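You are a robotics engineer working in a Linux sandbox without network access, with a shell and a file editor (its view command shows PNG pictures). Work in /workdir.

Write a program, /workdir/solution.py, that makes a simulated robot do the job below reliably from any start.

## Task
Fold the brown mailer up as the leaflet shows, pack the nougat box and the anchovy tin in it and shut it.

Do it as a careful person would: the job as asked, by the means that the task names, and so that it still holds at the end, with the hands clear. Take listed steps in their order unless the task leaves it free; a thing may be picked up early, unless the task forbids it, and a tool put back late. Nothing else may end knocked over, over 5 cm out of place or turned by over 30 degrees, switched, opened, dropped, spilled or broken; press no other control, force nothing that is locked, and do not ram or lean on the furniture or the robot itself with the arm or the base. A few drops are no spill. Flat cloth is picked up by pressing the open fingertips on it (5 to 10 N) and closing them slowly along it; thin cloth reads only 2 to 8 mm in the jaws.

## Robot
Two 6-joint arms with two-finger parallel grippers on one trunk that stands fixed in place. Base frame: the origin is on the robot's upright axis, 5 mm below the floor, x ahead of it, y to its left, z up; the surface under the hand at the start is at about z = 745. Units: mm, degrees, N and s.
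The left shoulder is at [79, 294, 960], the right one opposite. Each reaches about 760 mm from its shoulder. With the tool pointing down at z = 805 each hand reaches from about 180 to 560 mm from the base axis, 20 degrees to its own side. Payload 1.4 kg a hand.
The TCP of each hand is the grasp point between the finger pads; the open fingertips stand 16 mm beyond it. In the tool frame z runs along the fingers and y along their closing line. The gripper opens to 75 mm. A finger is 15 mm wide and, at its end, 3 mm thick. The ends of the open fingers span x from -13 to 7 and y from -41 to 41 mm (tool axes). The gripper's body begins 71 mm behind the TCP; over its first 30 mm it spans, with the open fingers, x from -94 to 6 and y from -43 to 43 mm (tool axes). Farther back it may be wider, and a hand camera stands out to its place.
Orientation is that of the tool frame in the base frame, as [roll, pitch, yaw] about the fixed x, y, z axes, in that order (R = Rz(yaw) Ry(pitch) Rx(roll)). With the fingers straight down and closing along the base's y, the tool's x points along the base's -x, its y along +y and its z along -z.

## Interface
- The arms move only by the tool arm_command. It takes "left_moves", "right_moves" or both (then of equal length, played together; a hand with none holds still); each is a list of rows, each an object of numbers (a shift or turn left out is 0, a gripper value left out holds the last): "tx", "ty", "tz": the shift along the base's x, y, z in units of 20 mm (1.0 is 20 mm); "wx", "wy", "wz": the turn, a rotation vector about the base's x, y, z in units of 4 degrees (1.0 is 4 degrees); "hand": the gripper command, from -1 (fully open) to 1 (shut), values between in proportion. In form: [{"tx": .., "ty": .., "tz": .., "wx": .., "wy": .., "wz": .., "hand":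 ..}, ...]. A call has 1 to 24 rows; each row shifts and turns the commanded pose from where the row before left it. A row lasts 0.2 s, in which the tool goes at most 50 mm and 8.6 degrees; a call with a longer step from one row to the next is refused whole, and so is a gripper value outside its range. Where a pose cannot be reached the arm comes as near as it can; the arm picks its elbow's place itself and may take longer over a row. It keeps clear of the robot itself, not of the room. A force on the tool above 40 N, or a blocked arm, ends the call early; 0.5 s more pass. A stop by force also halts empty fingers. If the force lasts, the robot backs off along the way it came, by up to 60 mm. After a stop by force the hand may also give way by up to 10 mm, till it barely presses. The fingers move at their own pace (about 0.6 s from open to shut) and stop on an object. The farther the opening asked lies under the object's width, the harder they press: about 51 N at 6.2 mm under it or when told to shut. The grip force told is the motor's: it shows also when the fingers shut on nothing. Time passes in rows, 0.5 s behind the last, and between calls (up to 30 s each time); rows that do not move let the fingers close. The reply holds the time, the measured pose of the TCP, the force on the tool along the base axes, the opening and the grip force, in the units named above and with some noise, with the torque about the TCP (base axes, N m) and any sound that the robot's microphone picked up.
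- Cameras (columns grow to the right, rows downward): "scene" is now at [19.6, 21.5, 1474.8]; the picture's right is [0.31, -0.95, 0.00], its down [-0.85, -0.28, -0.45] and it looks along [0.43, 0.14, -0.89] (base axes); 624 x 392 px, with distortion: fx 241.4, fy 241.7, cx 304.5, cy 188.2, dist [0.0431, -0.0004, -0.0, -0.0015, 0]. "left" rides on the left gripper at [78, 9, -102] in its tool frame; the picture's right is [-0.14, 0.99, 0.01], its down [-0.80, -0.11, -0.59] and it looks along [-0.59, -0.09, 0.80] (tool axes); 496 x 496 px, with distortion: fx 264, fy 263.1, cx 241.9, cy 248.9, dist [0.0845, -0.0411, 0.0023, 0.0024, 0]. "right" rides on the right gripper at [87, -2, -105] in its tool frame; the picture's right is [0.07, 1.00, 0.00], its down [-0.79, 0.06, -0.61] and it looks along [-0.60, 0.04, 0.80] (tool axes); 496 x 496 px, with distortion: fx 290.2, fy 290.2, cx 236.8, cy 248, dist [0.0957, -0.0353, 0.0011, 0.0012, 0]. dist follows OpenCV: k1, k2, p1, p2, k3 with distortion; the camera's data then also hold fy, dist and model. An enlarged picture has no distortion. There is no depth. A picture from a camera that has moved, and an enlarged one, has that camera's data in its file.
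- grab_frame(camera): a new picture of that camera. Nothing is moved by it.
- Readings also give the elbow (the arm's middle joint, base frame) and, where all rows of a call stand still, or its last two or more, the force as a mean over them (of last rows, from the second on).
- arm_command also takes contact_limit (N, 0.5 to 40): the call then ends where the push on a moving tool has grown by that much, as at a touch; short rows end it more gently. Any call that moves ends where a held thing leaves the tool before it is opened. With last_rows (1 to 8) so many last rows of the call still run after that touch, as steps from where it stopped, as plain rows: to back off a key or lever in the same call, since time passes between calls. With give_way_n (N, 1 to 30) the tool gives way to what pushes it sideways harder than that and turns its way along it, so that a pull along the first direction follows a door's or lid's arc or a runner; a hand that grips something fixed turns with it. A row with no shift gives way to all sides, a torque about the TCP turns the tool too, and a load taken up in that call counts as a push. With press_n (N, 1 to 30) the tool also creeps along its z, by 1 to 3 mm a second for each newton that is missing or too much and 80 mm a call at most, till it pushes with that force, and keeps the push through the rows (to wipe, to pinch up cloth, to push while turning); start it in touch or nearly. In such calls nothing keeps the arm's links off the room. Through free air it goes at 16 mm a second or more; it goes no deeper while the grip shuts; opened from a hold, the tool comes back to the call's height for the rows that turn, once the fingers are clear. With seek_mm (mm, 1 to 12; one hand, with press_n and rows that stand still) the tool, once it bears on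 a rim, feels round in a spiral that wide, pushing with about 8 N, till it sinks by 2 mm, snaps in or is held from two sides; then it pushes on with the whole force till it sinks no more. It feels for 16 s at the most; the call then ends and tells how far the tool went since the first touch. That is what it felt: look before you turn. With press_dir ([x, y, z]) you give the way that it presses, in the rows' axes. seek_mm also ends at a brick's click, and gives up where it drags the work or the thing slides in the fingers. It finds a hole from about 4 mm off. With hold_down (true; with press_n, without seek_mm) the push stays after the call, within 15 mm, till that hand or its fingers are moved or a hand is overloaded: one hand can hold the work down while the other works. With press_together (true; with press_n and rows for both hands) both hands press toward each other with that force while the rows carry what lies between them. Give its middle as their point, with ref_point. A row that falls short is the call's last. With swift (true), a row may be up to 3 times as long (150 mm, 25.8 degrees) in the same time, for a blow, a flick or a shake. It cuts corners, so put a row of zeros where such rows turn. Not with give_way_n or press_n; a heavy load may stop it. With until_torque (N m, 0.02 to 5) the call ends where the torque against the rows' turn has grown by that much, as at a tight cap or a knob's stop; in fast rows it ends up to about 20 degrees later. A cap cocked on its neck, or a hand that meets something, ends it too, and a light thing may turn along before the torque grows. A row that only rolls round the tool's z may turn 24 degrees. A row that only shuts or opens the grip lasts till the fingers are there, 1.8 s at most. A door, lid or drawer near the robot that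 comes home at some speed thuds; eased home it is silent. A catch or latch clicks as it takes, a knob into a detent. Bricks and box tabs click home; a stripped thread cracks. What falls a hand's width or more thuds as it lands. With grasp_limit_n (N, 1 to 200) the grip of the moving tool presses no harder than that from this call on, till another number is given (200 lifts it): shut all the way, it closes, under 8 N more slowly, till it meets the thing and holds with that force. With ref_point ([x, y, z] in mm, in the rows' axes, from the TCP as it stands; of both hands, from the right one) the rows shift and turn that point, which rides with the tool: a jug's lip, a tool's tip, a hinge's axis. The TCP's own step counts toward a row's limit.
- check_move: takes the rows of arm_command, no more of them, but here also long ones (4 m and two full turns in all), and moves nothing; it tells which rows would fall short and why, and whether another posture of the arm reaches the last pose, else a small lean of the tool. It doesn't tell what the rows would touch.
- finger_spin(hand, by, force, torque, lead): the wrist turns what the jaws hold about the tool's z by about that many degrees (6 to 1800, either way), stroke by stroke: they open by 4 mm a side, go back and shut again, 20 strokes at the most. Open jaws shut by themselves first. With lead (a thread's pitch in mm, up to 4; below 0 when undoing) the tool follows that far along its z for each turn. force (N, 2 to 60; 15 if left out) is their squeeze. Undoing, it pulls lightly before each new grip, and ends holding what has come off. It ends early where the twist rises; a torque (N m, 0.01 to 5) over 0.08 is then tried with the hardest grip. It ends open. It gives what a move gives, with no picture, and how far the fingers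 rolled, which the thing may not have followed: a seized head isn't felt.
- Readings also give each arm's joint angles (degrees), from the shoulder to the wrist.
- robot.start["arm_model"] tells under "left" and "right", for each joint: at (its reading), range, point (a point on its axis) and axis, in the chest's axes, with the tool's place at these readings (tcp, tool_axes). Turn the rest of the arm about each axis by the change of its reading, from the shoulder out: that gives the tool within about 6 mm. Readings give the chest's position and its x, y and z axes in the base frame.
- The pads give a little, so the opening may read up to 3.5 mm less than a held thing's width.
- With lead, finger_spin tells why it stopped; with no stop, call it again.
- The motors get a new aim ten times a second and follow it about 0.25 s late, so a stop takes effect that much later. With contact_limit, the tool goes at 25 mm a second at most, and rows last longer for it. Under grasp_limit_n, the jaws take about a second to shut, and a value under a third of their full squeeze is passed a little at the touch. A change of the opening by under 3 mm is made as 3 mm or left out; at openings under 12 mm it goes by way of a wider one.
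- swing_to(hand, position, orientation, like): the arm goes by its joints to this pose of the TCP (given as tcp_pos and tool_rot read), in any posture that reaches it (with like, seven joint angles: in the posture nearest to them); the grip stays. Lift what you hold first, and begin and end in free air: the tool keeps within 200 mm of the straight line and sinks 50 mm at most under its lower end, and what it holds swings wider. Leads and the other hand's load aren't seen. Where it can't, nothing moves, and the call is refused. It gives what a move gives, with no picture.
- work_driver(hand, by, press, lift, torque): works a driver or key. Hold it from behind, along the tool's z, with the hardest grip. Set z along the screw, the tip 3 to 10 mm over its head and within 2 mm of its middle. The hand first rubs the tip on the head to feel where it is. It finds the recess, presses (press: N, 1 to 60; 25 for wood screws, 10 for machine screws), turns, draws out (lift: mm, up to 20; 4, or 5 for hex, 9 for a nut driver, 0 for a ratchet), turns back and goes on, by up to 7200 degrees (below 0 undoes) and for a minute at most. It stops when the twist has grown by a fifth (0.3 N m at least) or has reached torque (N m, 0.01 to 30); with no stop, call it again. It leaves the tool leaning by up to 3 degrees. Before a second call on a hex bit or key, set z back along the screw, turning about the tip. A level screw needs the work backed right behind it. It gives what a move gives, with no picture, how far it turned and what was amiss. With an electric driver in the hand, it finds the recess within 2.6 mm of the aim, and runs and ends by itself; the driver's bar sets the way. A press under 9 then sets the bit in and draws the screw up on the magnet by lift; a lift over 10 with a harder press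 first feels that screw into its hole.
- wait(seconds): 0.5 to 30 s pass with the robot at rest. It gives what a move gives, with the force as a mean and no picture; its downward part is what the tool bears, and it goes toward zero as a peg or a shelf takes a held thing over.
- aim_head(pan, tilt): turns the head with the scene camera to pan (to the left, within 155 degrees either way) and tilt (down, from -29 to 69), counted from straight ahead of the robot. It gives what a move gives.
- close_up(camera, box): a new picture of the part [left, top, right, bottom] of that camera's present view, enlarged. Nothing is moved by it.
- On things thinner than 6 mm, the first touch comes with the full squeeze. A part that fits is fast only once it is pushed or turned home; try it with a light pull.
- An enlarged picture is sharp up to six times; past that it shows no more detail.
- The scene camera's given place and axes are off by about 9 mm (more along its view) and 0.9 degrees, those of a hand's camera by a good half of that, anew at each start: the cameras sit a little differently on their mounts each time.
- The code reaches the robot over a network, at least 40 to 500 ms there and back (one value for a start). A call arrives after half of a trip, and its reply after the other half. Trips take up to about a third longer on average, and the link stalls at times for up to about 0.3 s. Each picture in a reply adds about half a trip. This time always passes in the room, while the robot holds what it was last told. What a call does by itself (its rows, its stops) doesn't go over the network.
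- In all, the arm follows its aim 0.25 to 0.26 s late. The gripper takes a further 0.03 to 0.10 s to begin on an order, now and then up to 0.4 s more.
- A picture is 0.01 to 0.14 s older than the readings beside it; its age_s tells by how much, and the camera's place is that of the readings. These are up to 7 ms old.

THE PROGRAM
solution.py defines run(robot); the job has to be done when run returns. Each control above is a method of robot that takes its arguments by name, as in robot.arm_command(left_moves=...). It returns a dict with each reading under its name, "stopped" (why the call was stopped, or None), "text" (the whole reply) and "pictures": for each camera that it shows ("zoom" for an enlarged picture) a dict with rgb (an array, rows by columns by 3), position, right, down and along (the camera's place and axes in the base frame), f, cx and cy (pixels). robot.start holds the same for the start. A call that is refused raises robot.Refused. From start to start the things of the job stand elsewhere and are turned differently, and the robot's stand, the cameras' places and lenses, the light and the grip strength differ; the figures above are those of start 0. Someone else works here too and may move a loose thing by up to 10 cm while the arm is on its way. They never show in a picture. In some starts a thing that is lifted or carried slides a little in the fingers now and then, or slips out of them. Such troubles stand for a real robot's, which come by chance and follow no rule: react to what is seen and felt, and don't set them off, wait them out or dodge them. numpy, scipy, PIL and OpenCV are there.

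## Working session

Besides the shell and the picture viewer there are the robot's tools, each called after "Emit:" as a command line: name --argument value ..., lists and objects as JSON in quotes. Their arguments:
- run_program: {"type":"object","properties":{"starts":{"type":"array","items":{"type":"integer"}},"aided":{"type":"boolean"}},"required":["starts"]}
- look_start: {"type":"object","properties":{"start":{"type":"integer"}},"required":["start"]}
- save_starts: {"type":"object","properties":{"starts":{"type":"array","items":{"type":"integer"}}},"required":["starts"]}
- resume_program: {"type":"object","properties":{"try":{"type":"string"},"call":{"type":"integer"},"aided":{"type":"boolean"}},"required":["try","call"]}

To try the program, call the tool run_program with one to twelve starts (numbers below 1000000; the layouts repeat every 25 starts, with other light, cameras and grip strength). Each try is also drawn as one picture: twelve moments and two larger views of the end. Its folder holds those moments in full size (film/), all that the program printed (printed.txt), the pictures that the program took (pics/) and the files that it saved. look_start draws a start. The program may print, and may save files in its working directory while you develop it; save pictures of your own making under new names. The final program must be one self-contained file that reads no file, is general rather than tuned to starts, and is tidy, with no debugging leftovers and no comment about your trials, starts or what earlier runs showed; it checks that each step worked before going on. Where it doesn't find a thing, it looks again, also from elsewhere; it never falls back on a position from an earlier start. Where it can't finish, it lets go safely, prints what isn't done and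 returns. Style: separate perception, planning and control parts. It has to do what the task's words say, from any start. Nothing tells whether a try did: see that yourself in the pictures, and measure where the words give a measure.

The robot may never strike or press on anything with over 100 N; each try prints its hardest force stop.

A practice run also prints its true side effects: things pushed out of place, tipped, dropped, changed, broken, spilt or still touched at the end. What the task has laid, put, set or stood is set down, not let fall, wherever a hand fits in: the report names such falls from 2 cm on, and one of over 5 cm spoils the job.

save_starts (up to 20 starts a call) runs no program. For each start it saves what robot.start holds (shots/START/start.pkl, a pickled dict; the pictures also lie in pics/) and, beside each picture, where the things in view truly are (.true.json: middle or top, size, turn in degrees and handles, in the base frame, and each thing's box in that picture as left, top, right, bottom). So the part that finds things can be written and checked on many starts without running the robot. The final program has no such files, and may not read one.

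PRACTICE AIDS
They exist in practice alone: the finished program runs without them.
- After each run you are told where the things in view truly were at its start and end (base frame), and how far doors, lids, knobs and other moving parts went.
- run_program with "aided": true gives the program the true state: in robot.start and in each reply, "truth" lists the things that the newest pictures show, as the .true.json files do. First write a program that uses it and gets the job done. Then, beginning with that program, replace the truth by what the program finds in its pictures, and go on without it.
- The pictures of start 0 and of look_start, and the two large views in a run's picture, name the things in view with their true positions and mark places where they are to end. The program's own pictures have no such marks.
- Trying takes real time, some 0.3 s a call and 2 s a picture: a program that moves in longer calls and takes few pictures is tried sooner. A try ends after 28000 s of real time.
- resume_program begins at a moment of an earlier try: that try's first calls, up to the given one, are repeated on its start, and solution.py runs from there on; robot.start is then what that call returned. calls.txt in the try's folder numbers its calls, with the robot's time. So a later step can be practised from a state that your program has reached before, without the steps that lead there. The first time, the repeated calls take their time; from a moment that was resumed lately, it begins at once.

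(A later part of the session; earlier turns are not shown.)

View /workdir/dev/m.png

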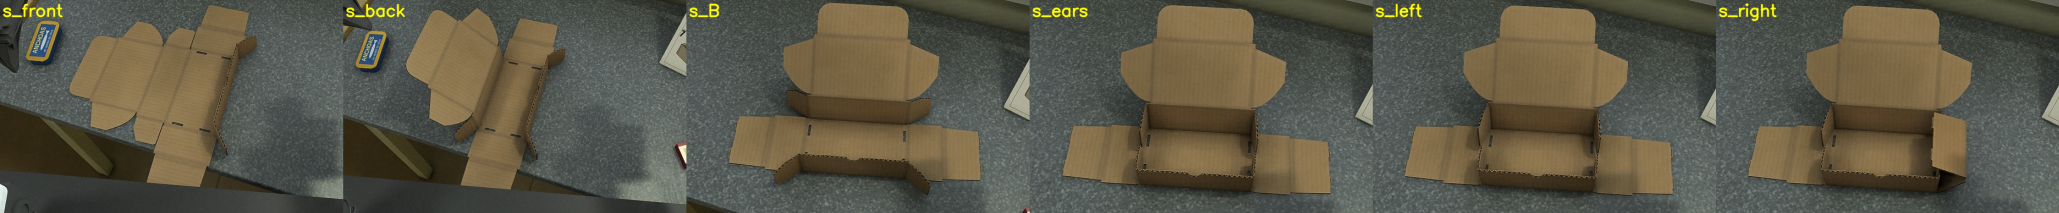

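```bash
cd /workdir && ls && ls dev src && wc -l src/*.py dev/*.py && cat src/a_geometry.py
```

```text
dev
pics
runs
shots
solution.py
src
start0
dev:
all0.png
all1.png
an1.py
an2.py
an3.py
an4.py
an5.py
an6.py
an7.py
an8.py
b.sh
base0.py
blank.png
cal.pkl
calls.py
ctl0.py
dry.py
dry2.py
exp
flat0.py
geo.py
harness.py
kin0.py
leaf.png
m.png
mont.py
rect.py
summ.py
top.py
top2.py

src:
a_geometry.py
c_planning.py
d_control.py
e_job.py
  234 src/a_geometry.py
  117 src/c_planning.py
  128 src/d_control.py
  180 src/e_job.py
   13 dev/an1.py
   21 dev/an2.py
   20 dev/an3.py
   33 dev/an4.py
   16 dev/an5.py
    8 dev/an6.py
   14 dev/an7.py
   34 dev/an8.py
  102 dev/base0.py
    5 dev/calls.py
   59 dev/ctl0.py
   16 dev/dry.py
   31 dev/dry2.py
   50 dev/flat0.py
   19 dev/geo.py
   70 dev/harness.py
   13 dev/kin0.py
   17 dev/mont.py
   20 dev/rect.py
   15 dev/summ.py
   13 dev/top.py
   22 dev/top2.py
 1270 total
"""Folds the brown mailer, packs the nougat box and the anchovy tin in it and shuts it.

Lengths are in mm, angles in degrees, forces in N and torques in N m.
The parts are: geometry and models, perception, planning, control, and the job itself.
"""
from dataclasses import dataclass, field, replace

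import cv2
import numpy as np
from scipy import ndimage
from scipy.optimize import least_squares
from scipy.spatial.transform import Rotation

# ======================================================================================
# Geometry and models
# ======================================================================================

X, Y, Z = np.eye(3)
DOWN = np.diag([-1.0, 1.0, -1.0])
SIDE = {"left": 1, "right": -1}


def vec(*values):
    return np.array(values, float)


def unit(v):
    return np.asarray(v, float) / np.linalg.norm(v)


def sin(angle):
    return np.sin(np.radians(angle))


def cos(angle):
    return np.cos(np.radians(angle))


def atan2(y, x):
    return np.degrees(np.arctan2(y, x))


def wrap(angle, period=360):
    return (angle + period / 2) % period - period / 2


def heading(angle):
    return vec(cos(angle), sin(angle), 0)


def rot(vector):
    """The rotation matrix of a rotation vector."""
    return cv2.Rodrigues(np.radians(np.asarray(vector, float)))[0]


def rotvec(matrix):
    return np.degrees(Rotation.from_matrix(matrix).as_rotvec())


def tool_frame(along, closing):
    """The tool's axes for fingers that point along one direction and close along another."""
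    return np.column_stack([np.cross(closing, along), closing, along])


# --- The arm: yaw, shoulder, elbow, wrist pitch, wrist swing, roll.

JOINT_LOW = vec(-140, -88, 20, -88, -88, -118)
JOINT_HIGH = vec(140, 118, 175, 88, 88, 118)
JOINT_STIFFNESS = vec(80, 80, 80, 10, 10, 10)  # N m per radian
JOINT_FRICTION = vec(0.36, 1.2, 0.85, 0.65, 0.65, 0.53)  # how far a joint trails its command
JOINT_SAG = vec(0, 0.2, 0.2, 0, 0, 0)
FINGERTIP = vec(0, 0, 16)  # from the TCP, in tool axes


def shoulder(hand):
    return vec(60, 300 * SIDE[hand], 960)


def arm_chain(hand, q):
    """The TCP's place and axes, and each joint's place and axis."""
    links = ((Z, 0, vec(20, 0, 0)), (Y, 0, vec(0, 0, 264)), (Y, -90, vec(245, 0, 60)),
             (Y, -90, vec(0, 0, -74)), (X, 0, vec(0, 0, 0)), (Z, 0, vec(-44, 0, -166.3)))
    p, R, joints = shoulder(hand), np.eye(3), []
    for angle, (axis, zero, link) in zip(q, links):
        joints.append((p, R @ axis))
        R = R @ rot(axis * (angle + zero))
        p = p + R @ link
    return p, R @ DOWN, joints


def forward(hand, q):
    return arm_chain(hand, q)[:2]


def inverse(hand, p, R):
    wrist = p - R @ vec(44, 0, 166.3) - shoulder(hand)
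    yaw = atan2(wrist[1], wrist[0])
    back = rot(-yaw * Z)
    m = back @ R @ DOWN
    pitch, roll = atan2(m[0, 2], m[2, 2]), atan2(m[1, 0], m[1, 1])
    swing = atan2(-m[1, 2], np.hypot(m[1, 0], m[1, 1]))
    out, _, up = back @ wrist + rot(pitch * Y) @ vec(0, 0, 74) - vec(20, 0, 0)
    upper, fore = 264, np.hypot(245, 60)
    bend = np.degrees(np.arccos(np.clip((out**2 + up**2 - upper**2 - fore**2) / (2 * upper * fore), -1, 1)))
    lift = atan2(out, up) - atan2(fore * sin(bend), upper + fore * cos(bend))
    elbow = bend + atan2(60, 245)
    return vec(yaw, lift, elbow, pitch + 180 - lift - elbow, swing, roll)


def jacobian(hand, q):
    """Its transpose turns a force and torque at the fingertips into joint torques."""
    p, R, joints = arm_chain(hand, q)
    tip = p + R @ FINGERTIP
    return np.array([np.r_[np.cross(axis, tip - at) / 1000, axis] for at, axis in joints]).T


@dataclass
class ArmModel:
    """Where the fingertips truly are for given motor readings."""
    hand: str
    offsets: np.ndarray = field(default_factory=lambda: np.zeros(6))
    shift: np.ndarray = field(default_factory=lambda: np.zeros(3))
    flex: np.ndarray = field(default_factory=lambda: np.zeros(4))

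    def joint_error(self, q):
        pitch = q[1] + q[2] + q[3]
        wrist = sin(pitch) * (74 + 90 * cos(q[4]))
        fore = 479 * sin(q[1] + q[2] - 13.8) + wrist
        weight = vec((792 * sin(q[1]) + fore) / 1000, fore / 500, wrist / 160, cos(pitch) * sin(q[4]))
        return self.offsets + np.r_[0, self.flex * weight, 0]

    def pose(self, q):
        p, R = forward(self.hand, q + self.joint_error(q))
        return p + self.shift + R @ FINGERTIP, R

    def joints(self, p, R, margin=1.5):
        """The readings that put the fingertips there, or None if that is out of reach."""
        true = inverse(self.hand, p - self.shift - R @ FINGERTIP, R)
        q = true - self.offsets
        for _ in range(2):
            q = true - self.joint_error(q)
        within = np.all(q > JOINT_LOW + margin) and np.all(q < JOINT_HIGH - margin)
        return q if within and np.linalg.norm(self.pose(q)[0] - p) < 1 else None


# --- The mailer. In the flat blank x runs along the box and y toward the lid.

CARD = 3.0


@dataclass
class Panel:
    parent: str
    crease: np.ndarray  # a point on the crease that joins it to its parent
    outward: np.ndarray
    outline: np.ndarray

    @property
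    def axis(self):
        return np.cross(self.outward, Z)


def mailer_panels():
    def panel(parent, crease, outward, outline, mirror=(1, 1)):
        flip = vec(*mirror, 1)
        points = np.array([(x, y, 0.0) for x, y in outline]) * flip
        return Panel(parent, vec(*crease, 0) * flip, outward * flip, points[::mirror[0] * mirror[1]])

    def both_x(half):
        return half + [(-x, y) for x, y in reversed(half) if x]

    def both_y(half):
        return half + [(x, -y) for x, y in reversed(half)]

    notch = [(11 * cos(a), 115 - 11 * sin(a)) for a in (0, 30, 60, 90)]
    corner = [(53.1 + 24 * cos(a), 250.3 + 24 * sin(a)) for a in (0, 22.5, 45, 67.5, 90)]
    ear = [(90, 57.2), (136, 57.2), (139, 61), (139, 97.3), (115, 111.1), (90, 113.2)]
    wing = [(81.7, 117.9), (89.7, 119.2), (96, 121.8), (107, 128.8), (116, 137.7), (124, 147.9),
            (133.2, 162), (133.2, 195.1), (81.7, 212.5)]
    inner = both_y([(161, -51), (219, -48.3), (219, -38.5), (221.7, -37.2), (221.7, -20), (219, -18.2)])
    panels = {
        "base": panel(None, (0, 0), Y, both_x([(93.2, -54), (93.2, 54)])),
        "front wall": panel("base", (0, 54), Y, both_x([(90, 54), (90, 115)] + notch), (1, -1)),
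        "back wall": panel("base", (0, 54), Y, both_x([(90, 54), (90, 115)])),
        "lid": panel("back wall", (0, 115), Y, both_x([(81.7, 115), (81.7, 219.7)])),
        "tuck": panel("lid", (0, 219.7), Y, both_x([(77.1, 219.7)] + corner)),
    }
    for side in SIDE:
        mirror = (-SIDE[side], 1)
        panels.update({
            f"{side} front ear": panel("front wall", (90, 85), X, ear, (mirror[0], -1)),
            f"{side} back ear": panel("back wall", (90, 85), X, ear, mirror),
            f"{side} outer wall": panel("base", (93.2, 0), X, both_y([(93.2, -55.3), (154.3, -55.3)]), mirror),
            f"{side} wall top": panel(f"{side} outer wall", (154.3, 0), X, both_y([(154.3, -51.2), (161, -51)]), mirror),
            f"{side} inner wall": panel(f"{side} wall top", (161, 0), X, inner, mirror),
            f"{side} lid wing": panel("lid", (81.7, 165), X, wing, mirror),
        })
    return panels


PANELS = mailer_panels()


@dataclass
class Mailer:
    """The middle of the base panel, its turn on the table and the angle of every crease."""
    centre: np.ndarray
    yaw: float
    angles: dict = field(default_factory=lambda: dict.fromkeys(PANELS, 0.0))

    @property
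    def axes(self):
        return rot(self.yaw * Z)

    def at(self, *point):
        return self.centre + self.axes @ point

    def folded(self, angles):
        return replace(self, angles={**self.angles, **angles})

    def placement(self, name):
        """The turn and shift that take a panel from the flat blank to where it is."""
        panel = PANELS[name]
        if panel.parent is None:
            return self.axes, self.centre
        R, t = self.placement(panel.parent)
        turned = R @ rot(panel.axis * self.angles[name])
        return turned, t + (R - turned) @ panel.crease

    def outline(self, name):
        R, t = self.placement(name)
        return PANELS[name].outline @ R.T + t
```

```bash
cd /workdir && cat src/c_planning.py src/d_control.py
```

```text
# ======================================================================================
# Planning
# ======================================================================================

class Trouble(Exception):
    """A step could not be done or did not work."""


@dataclass
class Way:
    """A waypoint of the point midway between the fingertips. What is None stays as it was."""
    p: np.ndarray = None
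    R: np.ndarray = None
    force: np.ndarray = None  # what the hand is to exert there
    torque: np.ndarray = None
    width: float = None
    speed: float = 25  # mm a row
    turn: float = 6  # degrees a row
    rows: int = 1
    by_joints: bool = False

    def back(self, distance, **changes):
        return replace(self, p=self.p - distance * self.R[:, 2], **changes)

    def above(self, height, **changes):
        return replace(self, p=self.p + height * Z, **changes)


SLACK = dict(force=np.zeros(3), torque=np.zeros(3))
READY = {"left": vec(290, 350, 950), "right": vec(290, -240, 950)}


@dataclass
class Grip:
    """A hold on a panel's two faces: where the fingertips lie and point in the flat blank."""
    panel: str
    point: tuple
    direction: float
    face: int  # 1 if the tool's y points out of the panel's inner face, else -1

    def way(self, mailer, **details):
        R, t = mailer.placement(self.panel)
        return Way(R @ vec(*self.point, 0) + t, R @ tool_frame(heading(self.direction), self.face * Z), **details)

    def path(self, first, last, force=None, torque=None, start=SLACK, step=5):
        """Carries the panel from one state of the mailer to another while the load changes evenly."""
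        turn = wrap(last.yaw - first.yaw)
        change = {name: last.angles[name] - angle for name, angle in first.angles.items()}
        count = int(max(abs(turn), np.linalg.norm(last.centre - first.centre) / 3, *map(abs, change.values())) / step) + 1
        load = dict(force=np.zeros(3) if force is None else force, torque=np.zeros(3) if torque is None else torque)
        ways = []
        for t in np.arange(1, count + 1) / count:
            state = Mailer(first.centre + t * (last.centre - first.centre), first.yaw + t * turn,
                           {name: angle + t * change[name] for name, angle in first.angles.items()})
            ways.append(self.way(state, **{key: start[key] + t * (load[key] - start[key]) for key in load}))
        return ways


@dataclass
class Push:
    """A fingertip that turns a panel about its crease by pushing on its outer face."""
    hinge: np.ndarray
    axis: np.ndarray
    lever: np.ndarray  # from the hinge to the fingertip while the panel lies flat

    @classmethod
    def on(cls, mailer, name, point):
        panel = PANELS[name]
        R, t = mailer.placement(panel.parent)
        tip = vec(*point, -CARD / 2 - 2.5)
        hinge = panel.crease + panel.axis * ((tip - panel.crease) @ panel.axis)
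        return cls(R @ hinge + t, R @ panel.axis, R @ (tip - hinge))

    def at(self, angle):
        return self.hinge + rot(self.axis * angle) @ self.lever

    def onward(self, angle):
        return unit(np.cross(self.axis, self.at(angle) - self.hinge))

    def frame(self, angle):
        """The directions along the arc, away from the hinge and along the crease."""
        return np.column_stack([self.onward(angle), unit(self.at(angle) - self.hinge), self.axis])

    def lag(self, p, angle):
        now = self.angle_of(p)
        return (self.at(now) - p) @ self.frame(now) + np.radians(angle - now) * np.linalg.norm(self.lever) * X

    def angle_of(self, p):
        return 90 + atan2((p - self.hinge) @ self.onward(90), (p - self.hinge) @ self.onward(0))


@dataclass
class Span:
    """Open jaws across a flat flap: one finger presses behind its crease, the other takes its edge."""
    pivot: np.ndarray
    outward: np.ndarray
    upright: np.ndarray
    depth: float

    @classmethod
    def across(cls, mailer, name, along=0.0):
        panel = PANELS[name]
        outward = mailer.axes @ panel.outward
        closing = outward * np.sign(outward[1])
        pivot = mailer.at(*(panel.crease - 7 * panel.outward + along * panel.axis + CARD / 2 * Z))
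        return cls(pivot, outward, rot(-10 * closing) @ tool_frame(-Z, closing), max((panel.outline - panel.crease) @ panel.outward))

    def way(self, lean, opening, press=0.0, edge_press=0.0, **details):
        turn = rot(np.cross(self.outward, Z) * lean)
        half = turn @ self.outward * opening / 2
        return Way(self.pivot + half, turn @ self.upright, force=-(press + edge_press) * Z,
                   torque=np.cross(half / 1000, (press - edge_press) * Z), **details)

    def swing(self, first, last, opening, press, step=4.5):
        return [self.way(lean, opening, press) for lean in np.linspace(first, last, int(abs(last - first) / step) + 2)[1:]]


# ======================================================================================
# Control
# ======================================================================================

class Arm:
    """Turns waypoints into command rows that allow for the joints' friction and softness."""

    def __init__(self, body, hand):
        self.body, self.hand, self.model = body, hand, ArmModel(hand)
        self.width = body.readings[f"{hand}_grip_width"]
        self.start_from(*self.read_pose())

    def start_from(self, p, R):
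        self.command = (p, R)
        self.aim = inverse(self.hand, p, R)
        self.trend, self.load = np.zeros(6), np.zeros(6)

    def read_pose(self):
        readings = self.body.readings
        return (vec(*readings[f"{self.hand}_tcp_pos"]),
                Rotation.from_euler("xyz", readings[f"{self.hand}_tool_rot"], degrees=True).as_matrix())

    @property
    def joints(self):
        return inverse(self.hand, *self.read_pose())

    @property
    def opening(self):
        return self.body.readings[f"{self.hand}_grip_width"]

    @property
    def here(self):
        return Way(*self.model.pose(self.joints))

    @property
    def goal(self):
        return Way(*self.model.pose(self.aim))

    @property
    def loaded(self):
        return dict(force=self.load[:3], torque=self.load[3:])

    def reach(self, p, R):
        q = self.model.joints(p, R)
        if q is None:
            raise Trouble(f"the {self.hand} hand cannot reach {np.round(p)}")
        return q

    def samples(self, ways):
        """Joint angles, load and opening for each row along the waypoints."""
        samples = []
        (p0, R0), q0, load0, width0 = self.model.pose(self.aim), self.aim, self.load, self.width
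        for way in ways:
            p, R = p0 if way.p is None else way.p, R0 if way.R is None else way.R
            load = np.r_[load0[:3] if way.force is None else way.force, load0[3:] if way.torque is None else way.torque]
            width = width0 if way.width is None else way.width
            q, turn = self.reach(p, R), rotvec(R @ R0.T)
            count = max(way.rows, np.linalg.norm(p - p0) / way.speed, np.linalg.norm(turn) / way.turn,
                        way.by_joints * np.linalg.norm(q - q0) / 7)
            count = int(np.ceil(count))
            for t in np.arange(1, count + 1) / count:
                between = q0 + t * (q - q0) if way.by_joints else self.reach(p0 + t * (p - p0), rot(t * turn) @ R0)
                samples.append((between, load0 + t * (load - load0), width0 + t * (width - width0)))
            p0, R0, q0, load0, width0 = p, R, q, load, width
        return samples

    def row(self, q, load, width):
        self.trend = np.clip(self.trend + (q - self.aim) / 0.12, -1, 1)
        self.aim, self.load, self.width = q, load, width
        lead = JOINT_FRICTION * self.trend - JOINT_SAG + np.degrees(jacobian(self.hand, q).T @ load / JOINT_STIFFNESS)
        p, R = forward(self.hand, np.clip(q + lead, JOINT_LOW + 0.7, JOINT_HIGH - 0.7))
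        shift, turn = p - self.command[0], rotvec(R @ self.command[1].T)
        share = 1 / max(1, np.linalg.norm(shift) / 49, np.linalg.norm(turn) / 8.4)
        shift, turn = share * shift, share * turn
        self.command = (self.command[0] + shift, rot(turn) @ self.command[1])
        values = (*shift / 20, *turn / 4, np.clip(1 - width / 37.5, -1, 1))
        return dict(zip(("tx", "ty", "tz", "wx", "wy", "wz", "hand"), map(float, values)))

    def move(self, *ways, **options):
        self.body.move({self: ways}, **options)

    def follow(self, ways, most=6, **options):
        """Goes from waypoint to waypoint, and pushes harder the more the hand lags behind."""
        effort = np.zeros(3)
        for way in ways:
            lag = self.goal.p - self.here.p
            effort = np.clip(effort + np.clip(0.15 * (lag - np.clip(lag, -1, 1)), -1.5, 1.5), -most, most)
            self.move(replace(way, force=way.force + effort), **options)


class Body:
    """The robot: its latest readings and its two arms."""

    def __init__(self, robot):
        self.robot, self.readings = robot, robot.start
        self.arms = {hand: Arm(self, hand) for hand in SIDE}

    def call(self, control, **arguments):
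        try:
            reply = getattr(self.robot, control)(**arguments)
        except self.robot.Refused as refusal:
            raise Trouble(f"{control} was refused: {refusal}") from None
        if "left_tcp_pos" in reply:
            self.readings = reply
        return reply

    def wait(self, seconds):
        self.call("wait", seconds=seconds)

    def move(self, plans, **options):
        """Plays the waypoints of one arm or of both together."""
        samples = {arm: arm.samples(ways) for arm, ways in plans.items()}
        length = max(map(len, samples.values()))
        for first in range(0, length, 24):
            rows = {f"{arm.hand}_moves": [arm.row(*s[min(i, len(s) - 1)]) for i in range(first, min(length, first + 24))]
                    for arm, s in samples.items()}
            reply = self.call("arm_command", **rows, **options)
            if reply["stopped"]:
                for arm in plans:
                    arm.start_from(*arm.read_pose())
                raise Trouble(f"the move was stopped: {reply['stopped']}")

    def home(self, arm):
        """Swings to the ready pose, which also makes the commanded pose known exactly."""
        self.call("swing_to", hand=arm.hand, position=READY[arm.hand].tolist(), orientation=[180, 0, 180])
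        arm.start_from(READY[arm.hand], DOWN)
```

```bash
cd /workdir && cat src/e_job.py; cat dev/harness.py; cat dev/b.sh; ls dev/exp* 2>/dev/null
```

```text
# ======================================================================================
# The job
# ======================================================================================

CREASE_SET = 0.58  # a crease that is held bent for some seconds keeps this share of the bend


class Job:
    def __init__(self, robot):
        self.body = Body(robot)
        self.left, self.right = self.body.arms["left"], self.body.arms["right"]
        self.mailer = None

    # --- Basic moves

    def travel(self, arm, way, height=150):
        """Waypoints through free air to a pose, passing over the work at this height or more."""
        level = self.mailer.centre[2] + height
        start = arm.goal
        return [start.above(max(0, level - start.p[2]), speed=35),
                way.above(max(0, level - way.p[2]), speed=40, by_joints=True), replace(way, speed=30)]

    def rest(self, *arms):
        self.body.move({arm: self.travel(arm, Way(READY[arm.hand], DOWN)) for arm in arms})

    def press(self, arm, way, force=20):
        arm.move(*self.travel(arm, way.above(15)), replace(way, speed=6), Way(force=-force * Z, rows=4))

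    def lift_off(self, arm):
        arm.move(Way(rows=4, **SLACK), arm.goal.above(15, speed=8))

    def take(self, arm, grip, opening=55, approach=45):
        """Closes the jaws on a panel's faces."""
        way = grip.way(self.mailer, width=opening, **SLACK)
        arm.move(way.back(approach), replace(way, speed=12), Way(width=0, rows=5), Way(rows=3), grasp_limit_n=35)
        if not 0.8 < arm.opening < 9:
            raise Trouble(f"the jaws missed the {grip.panel}")

    def carry(self, arm, grip, state, **load):
        state = self.mailer.folded(state) if isinstance(state, dict) else state
        arm.move(*grip.path(self.mailer, state, start=arm.loaded, **load))
        self.mailer = state

    def let_go(self, arm, opening=40, retreat=45):
        arm.move(Way(width=opening, rows=4, **SLACK), Way(rows=2), arm.goal.back(retreat, speed=15))

    def pry_up(self, arm, name, goal, along=0.0):
        """Raises a flat flap off the table by rocking the spanning jaws about the finger at its crease."""
        span = Span.across(self.mailer, name, along)
        down = span.way(-3, 75, width=75)
        angle = self.mailer.angles[name]
        arm.move(*self.travel(arm, down.above(12 + span.depth * sin(angle))), Way(), replace(down, speed=4),
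                 span.way(-3, 75, 22, 3, rows=3), Way())
        while angle < goal:
            arm.move(span.way(-3, span.depth * cos(angle) + 4, 24, 3 if angle < 5 else 0, width=0), Way(rows=8), grasp_limit_n=12)
            opening = arm.opening
            stroke = min(13 + 1.2 * angle, 55)
            arm.move(*span.swing(-3, stroke, opening, 24, stroke / 16))
            self.body.wait(4)
            self.note(f"stroke {opening} {self.body.readings[arm.hand+'_grip_force']}", arm, 1)
            slipped = arm.opening < opening - 15
            arm.move(span.way(stroke, 72, 16, width=72, rows=3), Way())
            if slipped:
                break
            angle += 0.9 * (CREASE_SET * (angle + stroke + 3) - angle)
            arm.move(*span.swing(stroke, -3, 72, 16))
        arm.move(Way(rows=3, **SLACK), arm.goal.back(8, speed=4), arm.goal.back(65, speed=20))
        self.mailer.angles[name] = angle

    def push_round(self, arm, push, goal, tool=None, dwell=6, most=22):
        """Pushes a panel round to an angle, as hard as it takes, and holds it there for the crease to set."""
        effort, ahead = np.zeros(3), push.angle_of(arm.goal.p)
        for _ in range(50):
            angle = push.angle_of(arm.here.p)
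            lag = push.lag(arm.here.p, ahead)
            effort = np.clip(effort + np.clip(0.17 * (lag - np.clip(lag, -1, 1) * (0, 1.5, 1.5)), -1.5, 1.5), -3, (most, 3, 3))
            ahead = min(ahead + 12, angle + 20, goal)
            arm.move(Way(push.at(ahead), tool and tool(ahead), push.frame(ahead) @ effort, rows=2))
            angle > 125 and self.trace(f"{angle:.0f}/{effort[0]:.0f}")
            dwell -= angle > goal - 5 or effort[0] == most
            if dwell < 0:
                break
        self.note("pushed", arm, 1)
        rest = CREASE_SET * angle
        arm.move(*[Way(push.at(a), tool and tool(a), max(0, a - rest) / (angle - rest) * push.frame(a) @ effort)
                   for a in np.linspace(angle, rest - 8, 10)])

    # --- The folds

    def push_front_wall(self):
        arm, axes = self.right, self.mailer.axes
        push = Push.on(self.mailer, "front wall", (-30, -102))

        def tool(angle):
            return axes @ rot(np.interp(angle, (60, 150), (58, 28)) * X) @ rot(-22 * Y) @ DOWN

        outside = Way(self.mailer.at(-30, -135, 0), tool(0), width=0)
        arm.move(*self.travel(arm, outside.above(25), 120), replace(outside, speed=5),
                 Way(self.mailer.at(-30, -104, 0), force=-1.5 * Z, speed=5), Way(push.at(15), speed=4, **SLACK))
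        self.push_round(arm, push, 162, tool, most=14)
        arm.move(arm.goal.back(60))

    def hold_base(self, arm, point, lean, pitch=20):
        self.press(arm, Way(self.mailer.at(*point, CARD / 2), rot(-SIDE[arm.hand] * lean * X) @ rot(-pitch * Y) @ DOWN, width=0), 24)

    def lift_lid(self):
        arm = self.left
        self.mailer.angles["tuck"] += 10
        grip = Grip("tuck", (0, 247), -60, -1)
        arm.move(*self.travel(arm, grip.way(self.mailer).back(45), 70))
        self.take(arm, grip, 45)
        for wall, lid, tuck, pull, pause in ((8, 2, 33, 6, 0), (45, 15, 5, 7, 3), (80, 15, -15, 7, 5), (48, 8, -8, 0, 0)):
            along = self.mailer.axes @ vec(0, cos(wall + lid + 15), sin(wall + lid + 15))
            self.carry(arm, grip, {"back wall": wall, "lid": lid, "tuck": tuck}, force=pull * along)
            if pause:
                self.body.wait(pause)
        self.let_go(arm, retreat=75)

    def push_back_wall(self):
        arm, axes = self.left, self.mailer.axes
        push = Push.on(self.mailer, "back wall", (-10, 102))
        start = Way(push.at(max(45, self.mailer.angles["back wall"] - 10)) + 15 * axes[:, 1], axes @ rot(-58 * X) @ rot(-22 * Y) @ DOWN, width=0)
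        behind = replace(start, p=self.mailer.at(-10, 260, 60))
        over = behind.above(110, R=rot(25 * axes[:, 0]) @ start.R)
        arm.move(*self.travel(arm, over, 230), behind, replace(start, speed=15))
        self.push_round(arm, push, 162, dwell=7, most=17)
        arm.move(behind, over)

    def shift(self, goal):
        """Slides the mailer over the table by its front wall."""
        arm = self.left
        self.mailer.angles["front wall"] += 4
        grip = Grip("front wall", (-25, -85), 80, 1)
        arm.move(*self.travel(arm, grip.way(self.mailer, width=50).back(60), 210))
        self.take(arm, grip)
        self.carry(arm, grip, replace(goal, angles=self.mailer.angles))
        self.let_go(arm)

    def fold_ear(self, side, end):
        arm, name = self.body.arms[side], f"{side} {end} ear"
        push = Push.on(self.mailer, name, (-126 * SIDE[side], 60 if end == "back" else -60))

        def tool(angle):
            return rot(25 * unit(np.cross(push.onward(max(angle, 90)), Z))) @ rot(75 * SIDE[side] * Z) @ DOWN

        first = self.mailer.angles[name] - 30
        arm.move(*self.travel(arm, Way(push.at(first), tool(first), width=0).back(70), 120), Way(push.at(first), speed=12))
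        self.push_round(arm, push, 146, tool, dwell=5, most=6)
        arm.move(arm.goal.back(75, speed=15))

    def roll_side(self, side):
        arm, mailer = self.body.arms[side], self.mailer
        out = mailer.axes @ PANELS[f"{side} outer wall"].outward
        axis = np.cross(out, Z)

        def outer_finger(u, z, lean, width=0, inward=0, down=0, torque=0, **details):
            turn = rot(-lean * axis)
            return Way(mailer.centre + u * out + z * Z - turn @ out * width / 2, turn @ rot((mailer.yaw + 90) * Z) @ rot(-22 * Y) @ DOWN,
                       -inward * out - down * Z, torque * axis, width, **{"speed": 5, "turn": 4, **details})

        def polar(radius, angle, force=0):
            return outer_finger(93.2 + radius * cos(angle), radius * sin(angle), 58, 0, force * sin(angle), -force * cos(angle))

        if self.mailer.angles[f"{side} outer wall"] < 30:
            arm.move(*self.travel(arm, polar(145, 10), 120), polar(140, 0), replace(polar(110, 0), force=-1.5 * Z))
            arm.move(polar(102, 15, 0.5), polar(93, 40, 1), polar(82, 65, 1.5), polar(74, 84, 1.5), Way(rows=15))
            self.note("lifted", arm, 1)
        arm.move(polar(74, 50), polar(48, 40), polar(48, 65, 0.5), polar(48, 82, 1.5))
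        self.note("outer", arm, 1)
        arm.follow([outer_finger(104, 47, 58, width, 1) for width in (15, 24, 32, 39, 46)], grasp_limit_n=30)
        self.note("open", arm, 1)
        arm.follow([outer_finger(101, 47, lean, 46, 0, 2 * cos(lean), 0.04) for lean in (48, 38, 28, 18, 8, 0)])
        self.note("over", arm, 1)
        arm.follow([outer_finger(98, z, 0, 46, 0.5, 3, 0.04) for z in (40, 33, 26, 22)])
        self.note("down", arm, 1)
        arm.follow([outer_finger(96, 20, 0, width, 1, 3) for width in (38, 30, 22, 15)])
        self.note("shut", arm, 1)
        arm.move(Way(width=0), Way(rows=6))
        self.note("squeezed", arm, 2)
        self.let_go(arm, 30, 60)
import pickle, sys, time, traceback
np.set_printoptions(precision=1, suppress=True, linewidth=220)
class Tap:
    """logs all calls"""
    def __init__(s,robot): s.r=robot; s.start=robot.start; s.Refused=robot.Refused; s.log=[]; s.truth={}; s.last=robot.start; s.tag=None; s.dry=hasattr(type(robot),'put')
    def __getattr__(s,n):
        def f(**k):
            r=getattr(s.r,n)(**k); e={a:b for a,b in r.items() if a!='pictures'}; e['call']=n; e['kw']=k
            if 'left_tcp_pos' in r: s.last=r
            for t in r.get('truth',[]) or []: s.truth[t['name'].replace('brown mailer ','')]=t
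            if n in('grab_frame','close_up'):
                p=dict(r['pictures']['zoom' if n=='close_up' else k['camera']]); p['cam']=k['camera']; p['tag']=s.tag or f"{k['camera'][0]}#{len(s.log)+1}"; e['pic']=p; e['state']={a:b for a,b in s.last.items() if a not in('pictures','text','truth')}
            if n=='arm_command':
                odd=[l for l in r['text'].split('\n') if l and not l.startswith(('time_s','left_','right_','chest','head','left joints','right joints','stops so far'))]
                if odd: print('NOTE',len(s.log)+1,str(odd)[:330])
            s.log.append(e); return r
        return f
def proj(p,P):
    P=np.atleast_2d(P)-p['position']; z=P@p['along']; x=P@p['right']/z; y=P@p['down']/z
    return np.c_[p['cx']+p['f']*x,p['cy']+p.get('fy',p['f'])*y]
def short(k): return ''.join(w[0] for w in k.split())
def note(self,tag,arm=None,pics=0):
    t=self.body.robot; s=f'{tag} #{len(t.log)} t{t.last["time_s"]:.0f}'
    if t.dry: return
    if arm is not None:
        h,g=arm.here,arm.goal; s+=f' {arm.hand[0]} e{(h.p-g.p).round().astype(int)} F{arm.load[:3].round().astype(int)} w{arm.opening}'
    if pics:
        t.truth={}; cams=[arm.hand] if pics==1 else ['left','right']
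        for c in cams: t.tag=f'{c[0]}_{tag}'; t.grab_frame(camera=c)
        if pics>2:
            if not hasattr(self,'_sc'): t.tag='scene'; self._sc=t.grab_frame(camera='scene')['pictures']['scene']
            u=proj(self._sc,np.vstack([self.mailer.outline(n) for n in PANELS])); t.tag='s_'+tag
            t.close_up(camera='scene',box=[float(v) for v in (*(u.min(0)-8),*(u.max(0)+8))])
        t.tag=None; m=t.truth.get('brown mailer')
        if m: s+=' | %d %d %d'%(*m['centre'][:2],m['yaw'])+(f" tilt{m['tilt']}" if m['tilt'] else ''); self._m=m
        S=self.__dict__.setdefault('_seen',{}); new={k:v['now'] for k,v in sorted(t.truth.items()) if 'now' in v and abs(v['now']-S.get(k,0))>=1.5}; S.update(new)
        s+=' '+' '.join(f"{short(k)}={v:.0f}" for k,v in new.items())
    t.log[-1]['job']=snapshot(self); t.log[-1]['note']=tag
    print(s.replace('  ',' ').replace('[ ','['))
Job.note=note
Job.trace=lambda s,x: print(x,end=' ')
def snapshot(j):
    t=j.body.robot; n=max([i+1 for i,e in enumerate(t.log) if 'left_tcp_pos' in e] or [0])
    return dict(call=n,arms={h:dict({k:getattr(a,k) for k in('command','aim','trend','load','width')},model=vars(a.model).copy()) for h,a in j.body.arms.items()},
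        mailer=(j.mailer.centre.copy(),j.mailer.yaw,dict(j.mailer.angles)) if j.mailer else None,extra=pickle.dumps(j.export()) if hasattr(j,'export') else None)
def restore(j):
    S=pickle.loads(RESUME); t=j.body.robot
    for h,a in j.body.arms.items():
        for k,v in S['arms'][h].items(): setattr(a,k,ArmModel(**v) if k=='model' else v)
        if t.dry: t.r.put(h,a.command[0],Rotation.from_matrix(a.command[1]))
    j.mailer=Mailer(*S['mailer'])
    if S.get('extra'): j.adopt(pickle.loads(S['extra']))
def aided16(j):
    j.left.model=ArmModel('left',vec(-0.16,-1.94,1.42,-0.75,-0.39,3.55),vec(2.63,5.15,-3.27),vec(1.04,.03,1,.27))
    j.right.model=ArmModel('right',vec(-0.05,-2.28,0.48,-2.08,-2.27,-0.7),vec(-13.45,7.07,-4.2),vec(1.64,-.73,.7,.01))
def sync(j,angles=False):
    t=j.body.robot
    if t.dry: return
    m=j._m; j.mailer.centre=vec(*m['centre'][:2],736.3); j.mailer.yaw=m['yaw']
    if angles:
        for k,v in t.truth.items():
            k={'tuck flap':'tuck'}.get(k,k)
            if k in PANELS and 'now' in v: j.mailer.angles[k]=v['now']
def look(j,tag,arm=None,pics=3):
    j.note(tag,arm or j.left,pics); sync(j,True)
def run(robot):
    so=sys.stdout; sys.stdout=open('out.txt','w'); t=Tap(robot)
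    try: go(Job(t))
    except Exception: print("EXC",repr(sys.exc_info()[1]),[f"{f.name}:{f.line[:60]}" for f in traceback.extract_tb(sys.exc_info()[2])[1:] if f.name not in("move","samples","reach","<dictcomp>")],file=so if t.dry else sys.stdout)
    finally: pickle.dump(t.log,open('log.pkl','wb')); sys.stdout.close(); sys.stdout=so
#!/bin/bash
# build an experiment: dev/b.sh name [run-number note-tag]
cd /workdir; cat src/*.py dev/harness.py dev/exp/$1.py > solution.py
S=16
if [ -n "$2" ]; then S=$(ls -d runs/$2* | sed 's/.*start//'); python3 - $2 $3 <<'P'
import sys,glob,pickle
d=glob.glob(f'runs/{sys.argv[1]}*')[0]; L=pickle.load(open(d+'/log.pkl','rb')); e=[e for e in L if e.get('note')==sys.argv[2]][-1]
n=len(open(d+'/calls.txt').read().strip().split('\n')); last=int(open(d+'/calls.txt').read().strip().split('\n')[-1].split()[0])
open('solution.py','a').write(f"RESUME={pickle.dumps(e['job'])!r}\n"); print('resume',d[5:],e['job']['call']+last-len(L))
P
fi
python3 dev/dry2.py $((S%25))
e1.py
e10.py
e11.py
e12.py
e2.py
e3.py
e4.py
e5.py
e6.py
e7.py
e8.py
e9.py
f1.py
f2.py
f3.py
f4.py
f5.py
f6.py
f7.py
f8.py
f9.py
g1.py
```

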